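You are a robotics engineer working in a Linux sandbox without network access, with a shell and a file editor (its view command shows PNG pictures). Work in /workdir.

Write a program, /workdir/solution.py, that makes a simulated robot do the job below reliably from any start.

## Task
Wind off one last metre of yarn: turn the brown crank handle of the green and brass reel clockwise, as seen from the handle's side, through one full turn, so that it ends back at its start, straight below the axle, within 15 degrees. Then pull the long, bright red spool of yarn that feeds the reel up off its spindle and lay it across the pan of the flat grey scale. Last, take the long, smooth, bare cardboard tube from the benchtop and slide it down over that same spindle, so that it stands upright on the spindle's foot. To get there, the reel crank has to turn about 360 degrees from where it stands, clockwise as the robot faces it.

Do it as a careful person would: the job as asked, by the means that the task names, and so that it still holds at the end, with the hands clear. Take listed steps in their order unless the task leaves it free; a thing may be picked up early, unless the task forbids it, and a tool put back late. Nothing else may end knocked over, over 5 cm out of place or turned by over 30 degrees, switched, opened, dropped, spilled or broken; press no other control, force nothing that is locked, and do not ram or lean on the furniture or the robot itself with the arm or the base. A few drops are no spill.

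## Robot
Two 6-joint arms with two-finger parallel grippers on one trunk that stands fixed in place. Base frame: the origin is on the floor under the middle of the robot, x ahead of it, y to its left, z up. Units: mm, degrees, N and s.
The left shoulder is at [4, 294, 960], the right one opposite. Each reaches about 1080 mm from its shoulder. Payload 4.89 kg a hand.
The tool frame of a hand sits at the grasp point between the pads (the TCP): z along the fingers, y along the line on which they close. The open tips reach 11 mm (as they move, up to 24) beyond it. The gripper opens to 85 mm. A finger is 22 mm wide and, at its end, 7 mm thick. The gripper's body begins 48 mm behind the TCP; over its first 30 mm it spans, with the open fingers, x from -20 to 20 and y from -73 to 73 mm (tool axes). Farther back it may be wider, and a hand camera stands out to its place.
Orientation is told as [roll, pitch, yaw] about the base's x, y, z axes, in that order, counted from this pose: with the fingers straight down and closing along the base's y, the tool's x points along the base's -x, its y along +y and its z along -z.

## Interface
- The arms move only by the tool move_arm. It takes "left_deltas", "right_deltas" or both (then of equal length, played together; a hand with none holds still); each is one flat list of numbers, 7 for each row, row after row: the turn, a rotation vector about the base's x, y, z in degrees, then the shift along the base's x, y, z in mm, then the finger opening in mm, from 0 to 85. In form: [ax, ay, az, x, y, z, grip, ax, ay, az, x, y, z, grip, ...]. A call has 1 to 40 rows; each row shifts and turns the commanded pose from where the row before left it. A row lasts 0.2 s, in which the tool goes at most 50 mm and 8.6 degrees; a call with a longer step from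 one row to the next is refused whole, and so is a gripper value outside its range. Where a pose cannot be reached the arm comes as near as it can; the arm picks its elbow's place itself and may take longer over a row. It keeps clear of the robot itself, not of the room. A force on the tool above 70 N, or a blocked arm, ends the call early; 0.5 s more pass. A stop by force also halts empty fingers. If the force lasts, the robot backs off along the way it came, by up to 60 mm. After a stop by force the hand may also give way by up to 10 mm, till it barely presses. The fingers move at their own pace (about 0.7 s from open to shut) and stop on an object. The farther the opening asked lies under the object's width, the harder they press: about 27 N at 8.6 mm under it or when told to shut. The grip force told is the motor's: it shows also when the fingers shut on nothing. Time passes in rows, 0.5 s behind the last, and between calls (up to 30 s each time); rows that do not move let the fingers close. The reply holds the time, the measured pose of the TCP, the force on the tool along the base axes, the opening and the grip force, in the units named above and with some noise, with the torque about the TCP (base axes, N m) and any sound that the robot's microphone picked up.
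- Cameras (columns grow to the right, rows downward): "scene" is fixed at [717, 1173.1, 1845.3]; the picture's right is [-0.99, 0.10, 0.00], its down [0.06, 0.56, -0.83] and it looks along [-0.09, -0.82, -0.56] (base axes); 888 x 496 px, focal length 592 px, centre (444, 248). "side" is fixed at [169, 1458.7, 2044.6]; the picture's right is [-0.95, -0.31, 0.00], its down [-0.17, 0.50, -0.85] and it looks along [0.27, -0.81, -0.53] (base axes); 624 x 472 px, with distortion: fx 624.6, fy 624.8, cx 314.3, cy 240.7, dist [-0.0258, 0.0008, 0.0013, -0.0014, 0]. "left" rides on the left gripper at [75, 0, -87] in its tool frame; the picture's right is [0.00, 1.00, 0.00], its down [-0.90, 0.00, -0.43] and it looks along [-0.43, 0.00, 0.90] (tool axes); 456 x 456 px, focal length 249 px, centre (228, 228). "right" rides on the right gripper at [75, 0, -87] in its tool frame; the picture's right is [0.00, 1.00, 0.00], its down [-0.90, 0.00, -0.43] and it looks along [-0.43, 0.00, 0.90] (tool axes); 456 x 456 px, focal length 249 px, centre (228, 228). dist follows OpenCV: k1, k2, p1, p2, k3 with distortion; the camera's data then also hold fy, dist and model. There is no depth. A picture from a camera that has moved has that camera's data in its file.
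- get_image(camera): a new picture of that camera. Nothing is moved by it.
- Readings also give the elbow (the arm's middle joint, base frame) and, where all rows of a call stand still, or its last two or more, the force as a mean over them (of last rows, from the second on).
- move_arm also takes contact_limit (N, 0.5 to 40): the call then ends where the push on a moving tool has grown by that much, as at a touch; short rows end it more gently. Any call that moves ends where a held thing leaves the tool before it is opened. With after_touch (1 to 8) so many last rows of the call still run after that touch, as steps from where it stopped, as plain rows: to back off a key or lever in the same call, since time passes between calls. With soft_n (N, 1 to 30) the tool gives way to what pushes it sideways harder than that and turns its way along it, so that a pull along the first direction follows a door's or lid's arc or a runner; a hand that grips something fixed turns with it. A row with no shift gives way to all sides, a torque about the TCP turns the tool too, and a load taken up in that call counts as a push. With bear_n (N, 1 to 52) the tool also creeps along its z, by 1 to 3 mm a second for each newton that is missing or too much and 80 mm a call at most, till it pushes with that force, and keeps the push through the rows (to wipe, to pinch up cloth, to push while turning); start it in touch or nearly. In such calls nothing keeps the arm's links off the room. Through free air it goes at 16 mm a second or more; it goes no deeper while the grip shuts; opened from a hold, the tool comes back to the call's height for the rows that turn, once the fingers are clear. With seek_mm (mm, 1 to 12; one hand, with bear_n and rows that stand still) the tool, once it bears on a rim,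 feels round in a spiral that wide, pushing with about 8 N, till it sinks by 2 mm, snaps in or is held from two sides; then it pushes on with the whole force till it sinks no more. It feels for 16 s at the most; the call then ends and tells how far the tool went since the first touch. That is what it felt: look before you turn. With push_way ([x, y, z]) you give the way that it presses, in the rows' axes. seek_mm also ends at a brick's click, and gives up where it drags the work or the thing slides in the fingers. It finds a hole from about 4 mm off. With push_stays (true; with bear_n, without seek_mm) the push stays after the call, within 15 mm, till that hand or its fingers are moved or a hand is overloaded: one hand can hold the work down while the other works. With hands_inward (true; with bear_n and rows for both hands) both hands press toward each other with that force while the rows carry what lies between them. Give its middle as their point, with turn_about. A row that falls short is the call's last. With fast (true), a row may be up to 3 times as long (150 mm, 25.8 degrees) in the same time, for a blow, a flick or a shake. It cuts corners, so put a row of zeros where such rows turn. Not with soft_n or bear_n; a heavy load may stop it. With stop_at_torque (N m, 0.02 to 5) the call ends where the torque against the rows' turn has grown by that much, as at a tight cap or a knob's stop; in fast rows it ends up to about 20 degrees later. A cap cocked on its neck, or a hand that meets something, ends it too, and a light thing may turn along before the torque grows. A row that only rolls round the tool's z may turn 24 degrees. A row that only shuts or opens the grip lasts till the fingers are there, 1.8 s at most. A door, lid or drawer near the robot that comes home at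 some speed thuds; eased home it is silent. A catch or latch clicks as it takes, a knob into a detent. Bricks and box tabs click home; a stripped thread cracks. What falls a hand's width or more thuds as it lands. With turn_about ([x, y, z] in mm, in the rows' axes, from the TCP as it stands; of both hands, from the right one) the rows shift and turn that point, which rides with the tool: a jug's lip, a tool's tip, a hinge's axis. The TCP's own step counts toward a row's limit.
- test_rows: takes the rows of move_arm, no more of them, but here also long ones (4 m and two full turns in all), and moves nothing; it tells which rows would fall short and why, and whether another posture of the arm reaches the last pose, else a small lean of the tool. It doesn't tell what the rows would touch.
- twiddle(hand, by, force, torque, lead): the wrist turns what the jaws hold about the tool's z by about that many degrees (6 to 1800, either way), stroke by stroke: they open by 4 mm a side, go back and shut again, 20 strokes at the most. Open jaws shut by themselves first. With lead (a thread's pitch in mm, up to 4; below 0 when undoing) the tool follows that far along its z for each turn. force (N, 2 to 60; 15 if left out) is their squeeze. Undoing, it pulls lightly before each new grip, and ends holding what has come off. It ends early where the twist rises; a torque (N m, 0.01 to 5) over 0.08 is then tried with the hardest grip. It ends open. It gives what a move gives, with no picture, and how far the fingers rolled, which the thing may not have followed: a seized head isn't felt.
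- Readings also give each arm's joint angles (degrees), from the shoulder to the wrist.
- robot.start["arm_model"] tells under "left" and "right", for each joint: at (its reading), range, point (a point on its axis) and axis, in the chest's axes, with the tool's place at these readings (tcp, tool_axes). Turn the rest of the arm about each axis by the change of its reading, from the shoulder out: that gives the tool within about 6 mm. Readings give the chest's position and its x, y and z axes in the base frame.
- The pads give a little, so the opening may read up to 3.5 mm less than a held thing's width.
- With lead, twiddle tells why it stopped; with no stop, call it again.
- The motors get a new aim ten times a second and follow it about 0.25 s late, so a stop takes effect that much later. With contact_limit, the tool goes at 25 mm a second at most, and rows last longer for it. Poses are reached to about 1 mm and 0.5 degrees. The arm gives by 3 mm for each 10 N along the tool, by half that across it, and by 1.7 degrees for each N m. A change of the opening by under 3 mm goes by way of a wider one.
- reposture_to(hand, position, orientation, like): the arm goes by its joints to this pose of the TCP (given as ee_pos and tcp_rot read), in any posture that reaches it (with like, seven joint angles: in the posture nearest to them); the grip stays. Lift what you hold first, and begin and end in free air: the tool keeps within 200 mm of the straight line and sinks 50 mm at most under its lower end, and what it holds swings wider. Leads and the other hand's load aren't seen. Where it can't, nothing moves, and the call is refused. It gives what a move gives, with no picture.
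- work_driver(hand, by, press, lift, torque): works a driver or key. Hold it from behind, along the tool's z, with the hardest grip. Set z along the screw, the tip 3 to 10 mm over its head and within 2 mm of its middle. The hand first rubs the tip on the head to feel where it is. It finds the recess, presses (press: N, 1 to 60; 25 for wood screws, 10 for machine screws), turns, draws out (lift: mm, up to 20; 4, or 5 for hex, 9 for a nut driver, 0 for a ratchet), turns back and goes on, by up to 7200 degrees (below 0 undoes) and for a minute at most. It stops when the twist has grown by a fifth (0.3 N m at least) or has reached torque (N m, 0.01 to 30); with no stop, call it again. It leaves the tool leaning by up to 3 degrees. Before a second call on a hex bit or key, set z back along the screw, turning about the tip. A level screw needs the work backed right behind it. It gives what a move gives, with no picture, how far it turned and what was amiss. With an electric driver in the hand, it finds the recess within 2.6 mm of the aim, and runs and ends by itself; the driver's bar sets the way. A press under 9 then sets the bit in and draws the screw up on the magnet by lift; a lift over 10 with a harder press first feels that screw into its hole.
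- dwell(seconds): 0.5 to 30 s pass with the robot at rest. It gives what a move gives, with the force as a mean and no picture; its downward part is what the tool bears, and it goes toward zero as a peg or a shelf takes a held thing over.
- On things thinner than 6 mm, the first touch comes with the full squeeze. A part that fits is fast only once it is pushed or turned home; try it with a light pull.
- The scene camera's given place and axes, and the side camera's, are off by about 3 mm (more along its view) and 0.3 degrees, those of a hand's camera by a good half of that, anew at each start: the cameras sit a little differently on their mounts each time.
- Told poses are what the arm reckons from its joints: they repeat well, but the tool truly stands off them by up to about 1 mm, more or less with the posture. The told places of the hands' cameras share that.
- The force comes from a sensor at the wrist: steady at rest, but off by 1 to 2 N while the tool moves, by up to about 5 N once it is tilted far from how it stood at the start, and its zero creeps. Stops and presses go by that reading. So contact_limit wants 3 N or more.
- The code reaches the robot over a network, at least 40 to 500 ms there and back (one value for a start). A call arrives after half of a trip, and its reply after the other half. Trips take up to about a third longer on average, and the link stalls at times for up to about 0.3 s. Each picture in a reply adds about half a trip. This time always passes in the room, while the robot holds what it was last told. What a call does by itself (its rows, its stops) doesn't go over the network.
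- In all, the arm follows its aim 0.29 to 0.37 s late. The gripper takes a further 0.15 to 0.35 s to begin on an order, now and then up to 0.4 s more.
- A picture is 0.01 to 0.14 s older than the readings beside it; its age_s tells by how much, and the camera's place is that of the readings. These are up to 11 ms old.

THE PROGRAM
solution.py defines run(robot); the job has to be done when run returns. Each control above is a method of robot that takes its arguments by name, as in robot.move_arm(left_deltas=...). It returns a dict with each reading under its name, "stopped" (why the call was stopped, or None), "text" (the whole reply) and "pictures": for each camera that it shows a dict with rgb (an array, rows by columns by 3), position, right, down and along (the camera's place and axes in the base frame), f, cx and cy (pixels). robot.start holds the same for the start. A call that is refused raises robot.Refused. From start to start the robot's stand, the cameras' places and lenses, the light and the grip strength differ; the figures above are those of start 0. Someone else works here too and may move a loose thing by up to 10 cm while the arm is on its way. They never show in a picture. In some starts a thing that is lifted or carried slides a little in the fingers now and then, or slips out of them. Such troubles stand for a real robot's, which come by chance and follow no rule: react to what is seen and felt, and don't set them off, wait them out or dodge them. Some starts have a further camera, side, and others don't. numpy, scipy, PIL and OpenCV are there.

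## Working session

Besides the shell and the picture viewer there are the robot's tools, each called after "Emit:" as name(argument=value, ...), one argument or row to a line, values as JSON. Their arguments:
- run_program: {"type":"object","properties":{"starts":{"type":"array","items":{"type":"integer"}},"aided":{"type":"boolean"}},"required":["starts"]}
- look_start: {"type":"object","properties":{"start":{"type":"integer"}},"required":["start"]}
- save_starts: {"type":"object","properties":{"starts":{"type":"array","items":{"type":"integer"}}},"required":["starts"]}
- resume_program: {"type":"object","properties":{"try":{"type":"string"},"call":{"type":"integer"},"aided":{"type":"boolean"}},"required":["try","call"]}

Start 0 reads:
clock: 0.0
left_ee_pos: [361.3, 141.1, 1411.9]
left_tcp_rot: [0.0, 0.0, 0.0]
left_ft_force: [0.0, 0.0, 0.0]
left_ft_torque: [0.0, 0.0, 0.0]
left_finger_gap: 85.3
left_grasp_force: 0.0
left_joint angles: [23.7, 0.4, 0.0, 46.3, 46.7, 90.0, 23.7]
left_elbow: [60.0, 412.9, 1384.9]
right_ee_pos: [335.6, -193.7, 1366.9]
right_tcp_rot: [0.1, -0.1, 0.0]
right_ft_force: [0.0, 0.0, 0.0]
right_ft_torque: [0.0, 0.0, 0.0]
right_finger_gap: 85.3
right_grasp_force: 0.1
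right_joint angles: [17.3, -11.6, 0.0, 65.2, 53.7, 90.0, 17.3]
right_elbow: [-24.1, -439.0, 1376.0]
chest position: [-0.1, 0.0, 960.0]
chest axes: [[1.0, 0.0, 0.0], [0.0, 1.0, 0.0], [0.0, 0.0, 1.0]]
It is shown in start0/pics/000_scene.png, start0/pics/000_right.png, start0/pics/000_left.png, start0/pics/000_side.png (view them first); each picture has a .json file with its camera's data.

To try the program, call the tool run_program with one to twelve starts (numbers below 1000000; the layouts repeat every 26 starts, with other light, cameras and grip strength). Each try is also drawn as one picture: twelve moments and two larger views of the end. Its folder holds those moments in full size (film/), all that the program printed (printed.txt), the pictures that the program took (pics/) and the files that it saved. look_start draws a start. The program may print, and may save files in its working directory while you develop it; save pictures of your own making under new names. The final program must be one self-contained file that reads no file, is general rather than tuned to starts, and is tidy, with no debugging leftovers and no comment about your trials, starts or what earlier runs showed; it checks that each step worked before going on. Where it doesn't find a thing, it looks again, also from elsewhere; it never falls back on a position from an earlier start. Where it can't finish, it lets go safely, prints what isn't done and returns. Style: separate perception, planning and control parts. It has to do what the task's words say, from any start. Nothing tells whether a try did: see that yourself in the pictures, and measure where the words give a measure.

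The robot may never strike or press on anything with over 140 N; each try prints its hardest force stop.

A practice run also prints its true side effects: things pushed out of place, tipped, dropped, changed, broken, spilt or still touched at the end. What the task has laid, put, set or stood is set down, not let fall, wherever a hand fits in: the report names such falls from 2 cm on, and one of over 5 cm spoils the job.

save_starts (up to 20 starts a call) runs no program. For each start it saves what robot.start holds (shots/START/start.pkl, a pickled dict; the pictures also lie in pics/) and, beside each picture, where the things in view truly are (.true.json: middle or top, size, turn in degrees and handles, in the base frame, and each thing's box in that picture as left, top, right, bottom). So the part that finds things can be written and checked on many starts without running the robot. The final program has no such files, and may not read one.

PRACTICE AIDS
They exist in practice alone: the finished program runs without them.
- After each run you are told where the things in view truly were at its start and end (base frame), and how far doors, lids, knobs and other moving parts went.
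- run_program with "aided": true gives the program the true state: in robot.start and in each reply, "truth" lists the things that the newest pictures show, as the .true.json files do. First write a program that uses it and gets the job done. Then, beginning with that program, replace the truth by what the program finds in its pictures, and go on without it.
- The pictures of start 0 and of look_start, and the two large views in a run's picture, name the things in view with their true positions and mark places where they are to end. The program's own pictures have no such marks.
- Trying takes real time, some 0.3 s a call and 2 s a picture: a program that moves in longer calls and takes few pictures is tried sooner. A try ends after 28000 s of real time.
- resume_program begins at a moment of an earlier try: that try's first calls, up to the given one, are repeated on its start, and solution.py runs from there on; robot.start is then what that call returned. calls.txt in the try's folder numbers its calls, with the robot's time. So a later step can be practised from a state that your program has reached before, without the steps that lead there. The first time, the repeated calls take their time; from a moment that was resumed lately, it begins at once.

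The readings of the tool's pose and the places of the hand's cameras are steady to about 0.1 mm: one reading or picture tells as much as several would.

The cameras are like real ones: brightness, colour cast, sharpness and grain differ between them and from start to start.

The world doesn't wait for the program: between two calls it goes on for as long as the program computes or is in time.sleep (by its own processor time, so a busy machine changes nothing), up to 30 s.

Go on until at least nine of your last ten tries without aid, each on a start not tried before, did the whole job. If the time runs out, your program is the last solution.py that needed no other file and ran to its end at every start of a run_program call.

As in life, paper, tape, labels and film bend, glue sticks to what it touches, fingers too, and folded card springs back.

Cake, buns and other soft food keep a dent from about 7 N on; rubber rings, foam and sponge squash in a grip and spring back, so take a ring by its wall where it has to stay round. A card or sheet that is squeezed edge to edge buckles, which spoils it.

```bash
cd /workdir; ls -laR . | head -60; cat start0/pics/*.json; nproc; free -g; python3 -V
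```

```text
.:
total 16
drwxr-xr-x  4 agent agent 4096 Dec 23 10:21 .
drwxr-xr-x 22 root  root  4096 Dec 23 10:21 ..
drwxr-xr-x  2 agent agent 4096 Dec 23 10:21 pics
drwxr-xr-x  3 agent agent 4096 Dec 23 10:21 start0

./pics:
total 8
drwxr-xr-x 2 agent agent 4096 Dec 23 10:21 .
drwxr-xr-x 4 agent agent 4096 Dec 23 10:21 ..

./start0:
total 12
drwxr-xr-x 3 agent agent 4096 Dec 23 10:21 .
drwxr-xr-x 4 agent agent 4096 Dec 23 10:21 ..
drwxr-xr-x 2 agent agent 4096 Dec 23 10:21 pics

./start0/pics:
total 1700
drwxr-xr-x 2 agent agent   4096 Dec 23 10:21 .
drwxr-xr-x 3 agent agent   4096 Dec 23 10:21 ..
-rw-r--r-- 1 agent agent    191 Jan  1  1970 000_left.json
-rw-r--r-- 1 agent agent 319204 Jan  1  1970 000_left.png
-rw-r--r-- 1 agent agent    193 Jan  1  1970 000_right.json
-rw-r--r-- 1 agent agent 296087 Jan  1  1970 000_right.png
-rw-r--r-- 1 agent agent    197 Jan  1  1970 000_scene.json
-rw-r--r-- 1 agent agent 647978 Jan  1  1970 000_scene.png
-rw-r--r-- 1 agent agent    276 Jan  1  1970 000_side.json
-rw-r--r-- 1 agent agent 446374 Jan  1  1970 000_side.png
{"position": [286.9, 141.2, 1498.3], "right": [-0.0003, 1.0, -0.0], "down": [0.9023, 0.0003, 0.4311], "along": [0.4311, 0.0001, -0.9023], "f": 248.9, "cx": 228.0, "cy": 228.0, "age_s": 0.023}{"position": [261.3, -194.3, 1454.2], "right": [-0.0001, 1.0, 0.001], "down": [0.9021, -0.0004, 0.4317], "along": [0.4317, 0.001, -0.9021], "f": 248.9, "cx": 228.0, "cy": 228.0, "age_s": 0.044}{"position": [717.0, 1173.1, 1845.3], "right": [-0.9946, 0.1041, 0.0], "down": [0.0588, 0.5617, -0.8252], "along": [-0.0859, -0.8208, -0.5648], "f": 591.6, "cx": 444.0, "cy": 248.0, "age_s": 0.046}{"position": [169.0, 1458.7, 2044.6], "right": [-0.9496, -0.3134, 0.0], "down": [-0.1655, 0.5014, -0.8493], "along": [0.2662, -0.8065, -0.528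], "f": 624.6, "cx": 314.3, "cy": 240.7, "fy": 624.8, "dist": [-0.0258, 0.0008, 0.0013, -0.0014, 0], "model": "radial", "age_s": 0.022}2
               total        used        free      shared  buff/cache   available
Mem:               3           0           3           0           0           3
Swap:              0           0           0
Python 3.13.15
```

View /workdir/start0/pics/000_scene.png

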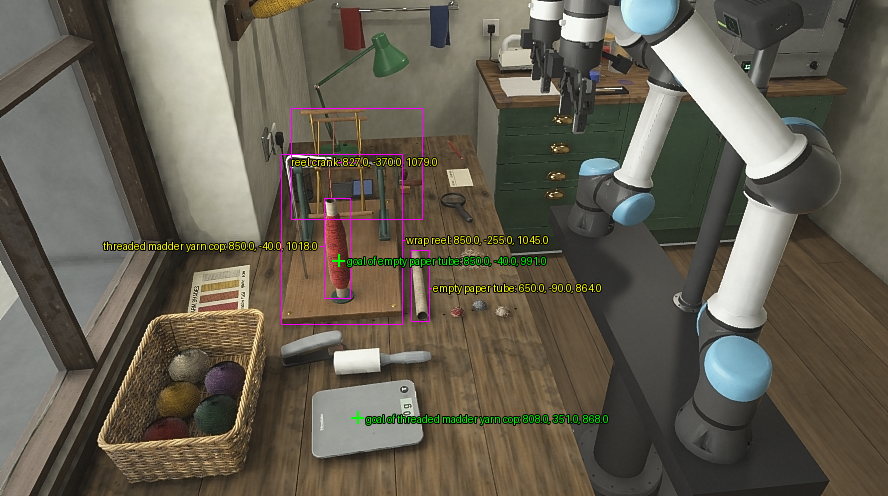

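View /workdir/start0/pics/000_right.png

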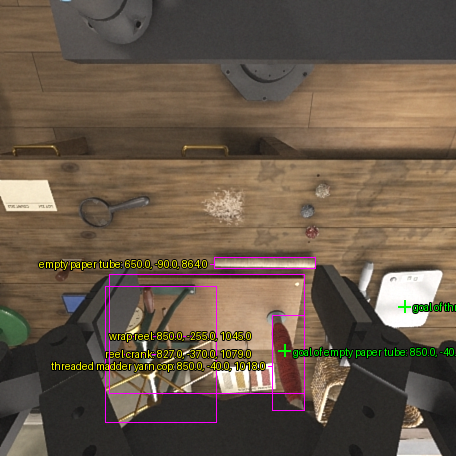

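View /workdir/start0/pics/000_left.png

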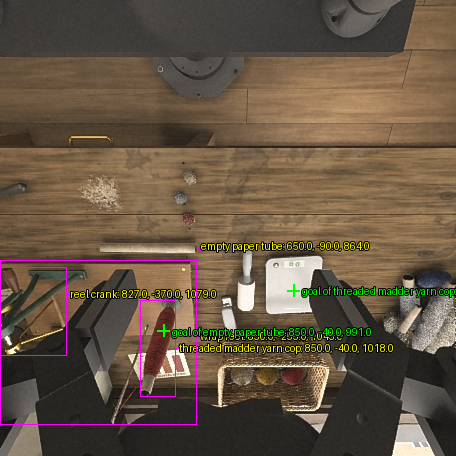

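View /workdir/start0/pics/000_side.png

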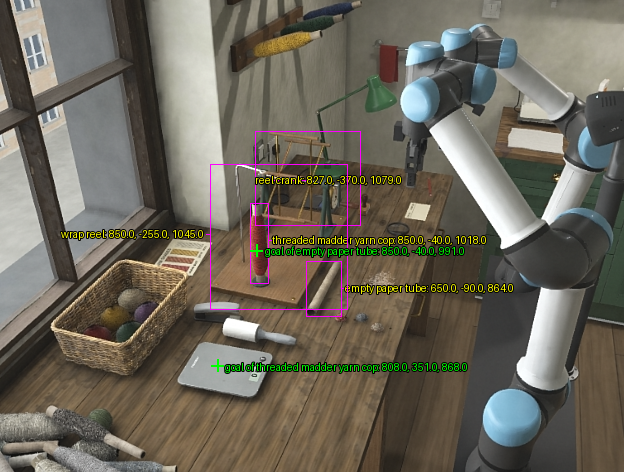

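Emit:
save_starts(
  starts=[0,1,2,3,4,5,6,7,8,9,10,11,12,13,14,15,16,17,18,19],
)

```text
shots/0: start.pkl, pics/000_scene.true.json, pics/000_right.true.json, pics/000_left.true.json, pics/000_side.true.json
shots/1: start.pkl, pics/000_scene.true.json, pics/000_right.true.json, pics/000_left.true.json, pics/000_side.true.json
shots/2: start.pkl, pics/000_scene.true.json, pics/000_right.true.json, pics/000_left.true.json, pics/000_side.true.json
shots/3: start.pkl, pics/000_scene.true.json, pics/000_right.true.json, pics/000_left.true.json, pics/000_side.true.json
shots/4: start.pkl, pics/000_scene.true.json, pics/000_right.true.json, pics/000_left.true.json, pics/000_side.true.json
shots/5: start.pkl, pics/000_scene.true.json, pics/000_right.true.json, pics/000_left.true.json, pics/000_side.true.json
shots/6: start.pkl, pics/000_scene.true.json, pics/000_right.true.json, pics/000_left.true.json, pics/000_side.true.json
shots/7: start.pkl, pics/000_scene.true.json, pics/000_right.true.json, pics/000_left.true.json, pics/000_side.true.json
shots/8: start.pkl, pics/000_scene.true.json, pics/000_right.true.json, pics/000_left.true.json, pics/000_side.true.json
shots/9: start.pkl, pics/000_scene.true.json, pics/000_right.true.json, pics/000_left.true.json, pics/000_side.true.json
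shots/10: start.pkl, pics/000_scene.true.json, pics/000_right.true.json, pics/000_left.true.json, pics/000_side.true.json
shots/11: start.pkl, pics/000_scene.true.json, pics/000_right.true.json, pics/000_left.true.json, pics/000_side.true.json
shots/12: start.pkl, pics/000_scene.true.json, pics/000_right.true.json, pics/000_left.true.json, pics/000_side.true.json
shots/13: start.pkl, pics/000_scene.true.json, pics/000_right.true.json, pics/000_left.true.json, pics/000_side.true.json
shots/14: start.pkl, pics/000_scene.true.json, pics/000_right.true.json, pics/000_left.true.json, pics/000_side.true.json
shots/15: start.pkl, pics/000_scene.true.json, pics/000_right.true.json, pics/000_left.true.json, pics/000_side.true.json
shots/16: start.pkl, pics/000_scene.true.json, pics/000_right.true.json, pics/000_left.true.json, pics/000_side.true.json
shots/17: start.pkl, pics/000_scene.true.json, pics/000_right.true.json, pics/000_left.true.json, pics/000_side.true.json
shots/18: start.pkl, pics/000_scene.true.json, pics/000_right.true.json, pics/000_left.true.json, pics/000_side.true.json
shots/19: start.pkl, pics/000_scene.true.json, pics/000_right.true.json, pics/000_left.true.json, pics/000_side.true.json
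```

```bash
cd /workdir; ls shots/0 shots/0/pics; for f in shots/0/pics/*.true.json; do echo $f; cat $f; echo; done; python3 -c "
import pickle
d=pickle.load(open('shots/0/start.pkl','rb'))
for k,v in d.items():
    if k!='pictures': print(k,':',v)
for k,v in d['pictures'].items(): print(k,{a:(b if a!='rgb' else b.shape) for a,b in v.items()})
"; pip list 2>/dev/null
```

```text
shots/0:
pics
start.pkl

shots/0/pics:
000_left.json
000_left.png
000_left.true.json
000_right.json
000_right.png
000_right.true.json
000_scene.json
000_scene.png
000_scene.true.json
000_side.json
000_side.png
000_side.true.json
shots/0/pics/000_left.true.json
{"time_s": 0.0, "things": [{"name": "reel crank", "centre": [827.0, -370.0, 1079.0], "handles": [[645.0, -370.0, 1017.0]], "moves": "turns", "axis": [1.0, 0.0, 0.0], "pivot": [850.0, -370.0, 1085.0], "now": 0.0, "shut_open": [0.0, 360.0], "box": [0, 267, 66, 355]}, {"name": "threaded madder yarn cop", "centre": [850.0, -40.0, 1018.0], "size": [51.0, 51.0, 280.0], "yaw": -90.0, "tilt": 0, "foot_top_z": [878.0, 1158.0], "box": [140, 300, 175, 396]}, {"name": "yarn scale pan", "top": [808.0, 351.0, 868.0], "size": [146.0, 140.0], "yaw": -86.0}, {"name": "empty paper tube", "centre": [650.0, -90.0, 864.0], "size": [30.0, 30.0, 280.0], "yaw": 90.0, "tilt": 90, "foot_top_z": [848.0, 880.0], "box": [99, 243, 197, 253]}, {"name": "wrap reel", "centre": [850.0, -255.0, 1045.0], "size": [570.0, 300.0, 391.0], "yaw": -90.0, "tilt": 0, "foot_top_z": [850.0, 1241.0], "box": [0, 260, 196, 424]}]}
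shots/0/pics/000_right.true.json
{"time_s": 0.0, "things": [{"name": "reel crank", "centre": [827.0, -370.0, 1079.0], "handles": [[645.0, -370.0, 1017.0]], "moves": "turns", "axis": [1.0, 0.0, 0.0], "pivot": [850.0, -370.0, 1085.0], "now": 0.0, "shut_open": [0.0, 360.0], "box": [105, 286, 216, 422]}, {"name": "threaded madder yarn cop", "centre": [850.0, -40.0, 1018.0], "size": [51.0, 51.0, 280.0], "yaw": -90.0, "tilt": 0, "foot_top_z": [878.0, 1158.0], "box": [272, 315, 304, 410]}, {"name": "yarn scale pan", "top": [808.0, 351.0, 868.0], "size": [146.0, 140.0], "yaw": -86.0}, {"name": "empty paper tube", "centre": [650.0, -90.0, 864.0], "size": [30.0, 30.0, 280.0], "yaw": 90.0, "tilt": 90, "foot_top_z": [848.0, 880.0], "box": [214, 257, 315, 268]}, {"name": "wrap reel", "centre": [850.0, -255.0, 1045.0], "size": [570.0, 300.0, 391.0], "yaw": -90.0, "tilt": 0, "foot_top_z": [850.0, 1241.0], "box": [109, 274, 304, 393]}]}
shots/0/pics/000_scene.true.json
{"time_s": 0.0, "things": [{"name": "reel crank", "centre": [827.0, -370.0, 1079.0], "handles": [[645.0, -370.0, 1017.0]], "moves": "turns", "axis": [1.0, 0.0, 0.0], "pivot": [850.0, -370.0, 1085.0], "now": 0.0, "shut_open": [0.0, 360.0], "box": [291, 108, 422, 219]}, {"name": "threaded madder yarn cop", "centre": [850.0, -40.0, 1018.0], "size": [51.0, 51.0, 280.0], "yaw": -90.0, "tilt": 0, "foot_top_z": [878.0, 1158.0], "box": [324, 198, 350, 298]}, {"name": "yarn scale pan", "top": [808.0, 351.0, 868.0], "size": [146.0, 140.0], "yaw": -86.0}, {"name": "empty paper tube", "centre": [650.0, -90.0, 864.0], "size": [30.0, 30.0, 280.0], "yaw": 90.0, "tilt": 90, "foot_top_z": [848.0, 880.0], "box": [411, 250, 429, 321]}, {"name": "wrap reel", "centre": [850.0, -255.0, 1045.0], "size": [570.0, 300.0, 391.0], "yaw": -90.0, "tilt":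 0, "foot_top_z": [850.0, 1241.0], "box": [281, 154, 402, 324]}]}
shots/0/pics/000_side.true.json
{"time_s": 0.0, "things": [{"name": "reel crank", "centre": [827.0, -370.0, 1079.0], "handles": [[645.0, -370.0, 1017.0]], "moves": "turns", "axis": [1.0, 0.0, 0.0], "pivot": [850.0, -370.0, 1085.0], "now": 0.0, "shut_open": [0.0, 360.0], "box": [255, 131, 360, 225]}, {"name": "threaded madder yarn cop", "centre": [850.0, -40.0, 1018.0], "size": [51.0, 51.0, 280.0], "yaw": -90.0, "tilt": 0, "foot_top_z": [878.0, 1158.0], "box": [250, 203, 268, 283]}, {"name": "yarn scale pan", "top": [808.0, 351.0, 868.0], "size": [146.0, 140.0], "yaw": -86.0}, {"name": "empty paper tube", "centre": [650.0, -90.0, 864.0], "size": [30.0, 30.0, 280.0], "yaw": 90.0, "tilt": 90, "foot_top_z": [848.0, 880.0], "box": [306, 261, 341, 316]}, {"name": "wrap reel", "centre": [850.0, -255.0, 1045.0], "size": [570.0, 300.0, 391.0], "yaw": -90.0, "tilt": 0, "foot_top_z": [850.0, 1241.0], "box": [210, 164, 347, 309]}]}
stopped : None
text : clock: 0.0
left_ee_pos: [361.3, 141.1, 1411.9]
left_tcp_rot: [0.0, 0.0, 0.0]
left_ft_force: [0.0, 0.0, 0.0]
left_ft_torque: [0.0, 0.0, 0.0]
left_finger_gap: 85.3
left_grasp_force: 0.0
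left_joint angles: [23.7, 0.4, 0.0, 46.3, 46.7, 90.0, 23.7]
left_elbow: [60.0, 412.9, 1384.9]
right_ee_pos: [335.6, -193.7, 1366.9]
right_tcp_rot: [0.1, -0.1, 0.0]
right_ft_force: [0.0, 0.0, 0.0]
right_ft_torque: [0.0, 0.0, 0.0]
right_finger_gap: 85.3
right_grasp_force: 0.1
right_joint angles: [17.3, -11.6, 0.0, 65.2, 53.7, 90.0, 17.3]
right_elbow: [-24.1, -439.0, 1376.0]
chest position: [-0.1, 0.0, 960.0]
chest axes: [[1.0, 0.0, 0.0], [0.0, 1.0, 0.0], [0.0, 0.0, 1.0]]
clock : 0.0
left_ee_pos : [361.3, 141.1, 1411.9]
left_tcp_rot : [0.0, 0.0, 0.0]
left_ft_force : [0.0, 0.0, 0.0]
left_ft_torque : [0.0, 0.0, 0.0]
left_finger_gap : 85.3
left_grasp_force : 0.0
left_joint angles : [23.7, 0.4, 0.0, 46.3, 46.7, 90.0, 23.7]
left_elbow : [60.0, 412.9, 1384.9]
right_ee_pos : [335.6, -193.7, 1366.9]
right_tcp_rot : [0.1, -0.1, 0.0]
right_ft_force : [0.0, 0.0, 0.0]
right_ft_torque : [0.0, 0.0, 0.0]
right_finger_gap : 85.3
right_grasp_force : 0.1
right_joint angles : [17.3, -11.6, 0.0, 65.2, 53.7, 90.0, 17.3]
right_elbow : [-24.1, -439.0, 1376.0]
chest position : [-0.1, 0.0, 960.0]
chest axes : [[1.0, 0.0, 0.0], [0.0, 1.0, 0.0], [0.0, 0.0, 1.0]]
arm_model : {'left': {'at': [23.71, 0.36, 0.0, 46.35, 46.72, 90.01, 23.73], 'range': [[-170.0, 170.0], [-95.0, 112.0], [0.0, 0.0], [2.0, 164.0], [-66.0, 273.0], [-170.0, 170.0], [-175.0, 175.0]], 'point': [[60.0, 420.0, 0.0], [4.5, 293.7, 0.0], [4.5, 293.7, 0.0], [59.6, 412.5, 425.0], [320.8, 297.8, 693.8], [269.8, 181.5, 693.8], [361.3, 141.3, 593.8]], 'axis': [[0.0, 0.0, -1.0], [0.4022, 0.9156, 0.0], [0.0, 0.0, 0.0], [0.4022, 0.9156, 0.0], [-0.4022, -0.9156, 0.0], [0.9156, -0.4022, 0.0003], [-0.0003, 0.0, 1.0]], 'slides': [False, False, False, False, False, False, False], 'tcp': [361.4, 141.3, 451.8], 'tool_axes': [[-1.0, -0.0002, -0.0003],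 [-0.0002, 1.0, 0.0], [0.0003, 0.0, -1.0]]}, 'right': {'at': [17.28, -11.59, 0.0, 65.22, 53.7, 89.96, 17.28], 'range': [[-170.0, 170.0], [-95.0, 112.0], [0.0, 0.0], [2.0, 164.0], [-66.0, 273.0], [-170.0, 170.0], [-175.0, 175.0]], 'point': [[60.0, -420.0, 0.0], [19.0, -288.2, 0.0], [19.0, -288.2, 0.0], [-23.6, -438.7, 416.3], [277.8, -344.9, 648.8], [240.0, -223.7, 648.8], [335.6, -193.8, 548.9]], 'axis': [[0.0, 0.0, 1.0], [-0.2971, 0.9548, 0.0], [0.0, 0.0, 0.0], [-0.2971, 0.9548, 0.0], [0.2971, -0.9548, 0.0], [-0.9548, -0.2971, -0.0012], [0.001, 0.001, -1.0]], 'slides': [False, False, False, False, False, False, False], 'tcp': [335.7, -193.7, 406.9], 'tool_axes': [[-1.0, -0.0001, -0.001], [-0.0001, 1.0, 0.001], [0.001, 0.001, -1.0]]}}
scene {'position': array([ 717. , 1173.1, 1845.3]), 'right': array([-0.9946,  0.1041,  0.    ]), 'down': array([ 0.0588,  0.5617, -0.8252]), 'along': array([-0.0859, -0.8208, -0.5648]), 'f': 591.6, 'cx': 444.0, 'cy': 248.0, 'age_s': 0.046, 'rgb': (496, 888, 3)}
right {'position': array([ 261.3, -194.3, 1454.2]), 'right': array([-1.e-04,  1.e+00,  1.e-03]), 'down': array([ 9.021e-01, -4.000e-04,  4.317e-01]), 'along': array([ 0.4317,  0.001 , -0.9021]), 'f': 248.9, 'cx': 228.0, 'cy': 228.0, 'age_s': 0.044, 'rgb': (456, 456, 3)}
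left {'position': array([ 286.9,  141.2, 1498.3]), 'right': array([-3.e-04,  1.e+00, -0.e+00]), 'down': array([9.023e-01, 3.000e-04, 4.311e-01]), 'along': array([ 4.311e-01,  1.000e-04, -9.023e-01]), 'f': 248.9, 'cx': 228.0, 'cy': 228.0, 'age_s': 0.023, 'rgb': (456, 456, 3)}
side {'position': array([ 169. , 1458.7, 2044.6]), 'right': array([-0.9496, -0.3134,  0.    ]), 'down': array([-0.1655,  0.5014, -0.8493]), 'along': array([ 0.2662, -0.8065, -0.528 ]), 'f': 624.6, 'cx': 314.3, 'cy': 240.7, 'fy': 624.8, 'dist': array([-0.0258,  0.0008,  0.0013, -0.0014,  0.    ]), 'model': 'radial', 'age_s': 0.022, 'rgb': (472, 624, 3)}
```

Emit:
save_starts(
  starts=[20,21,22,23,24,25,26,27,28,29,30,31,32,33,34,35,36,37,38,39],
)

```text
shots/20: start.pkl, pics/000_scene.true.json, pics/000_right.true.json, pics/000_left.true.json, pics/000_side.true.json
shots/21: start.pkl, pics/000_scene.true.json, pics/000_right.true.json, pics/000_left.true.json, pics/000_side.true.json
shots/22: start.pkl, pics/000_scene.true.json, pics/000_right.true.json, pics/000_left.true.json, pics/000_side.true.json
shots/23: start.pkl, pics/000_scene.true.json, pics/000_right.true.json, pics/000_left.true.json, pics/000_side.true.json
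shots/24: start.pkl, pics/000_scene.true.json, pics/000_right.true.json, pics/000_left.true.json, pics/000_side.true.json
shots/25: start.pkl, pics/000_scene.true.json, pics/000_right.true.json, pics/000_left.true.json, pics/000_side.true.json
shots/26: start.pkl, pics/000_scene.true.json, pics/000_right.true.json, pics/000_left.true.json, pics/000_side.true.json
shots/27: start.pkl, pics/000_scene.true.json, pics/000_right.true.json, pics/000_left.true.json, pics/000_side.true.json
shots/28: start.pkl, pics/000_scene.true.json, pics/000_right.true.json, pics/000_left.true.json, pics/000_side.true.json
shots/29: start.pkl, pics/000_scene.true.json, pics/000_right.true.json, pics/000_left.true.json, pics/000_side.true.json
shots/30: start.pkl, pics/000_scene.true.json, pics/000_right.true.json, pics/000_left.true.json, pics/000_side.true.json
shots/31: start.pkl, pics/000_scene.true.json, pics/000_right.true.json, pics/000_left.true.json, pics/000_side.true.json
shots/32: start.pkl, pics/000_scene.true.json, pics/000_right.true.json, pics/000_left.true.json, pics/000_side.true.json
shots/33: start.pkl, pics/000_scene.true.json, pics/000_right.true.json, pics/000_left.true.json, pics/000_side.true.json
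shots/34: start.pkl, pics/000_scene.true.json, pics/000_right.true.json, pics/000_left.true.json, pics/000_side.true.json
shots/35: start.pkl, pics/000_scene.true.json, pics/000_right.true.json, pics/000_left.true.json, pics/000_side.true.json
shots/36: start.pkl, pics/000_scene.true.json, pics/000_right.true.json, pics/000_left.true.json, pics/000_side.true.json
shots/37: start.pkl, pics/000_scene.true.json, pics/000_right.true.json, pics/000_left.true.json, pics/000_side.true.json
shots/38: start.pkl, pics/000_scene.true.json, pics/000_right.true.json, pics/000_left.true.json, pics/000_side.true.json
shots/39: start.pkl, pics/000_scene.true.json, pics/000_right.true.json, pics/000_left.true.json, pics/000_side.true.json
```

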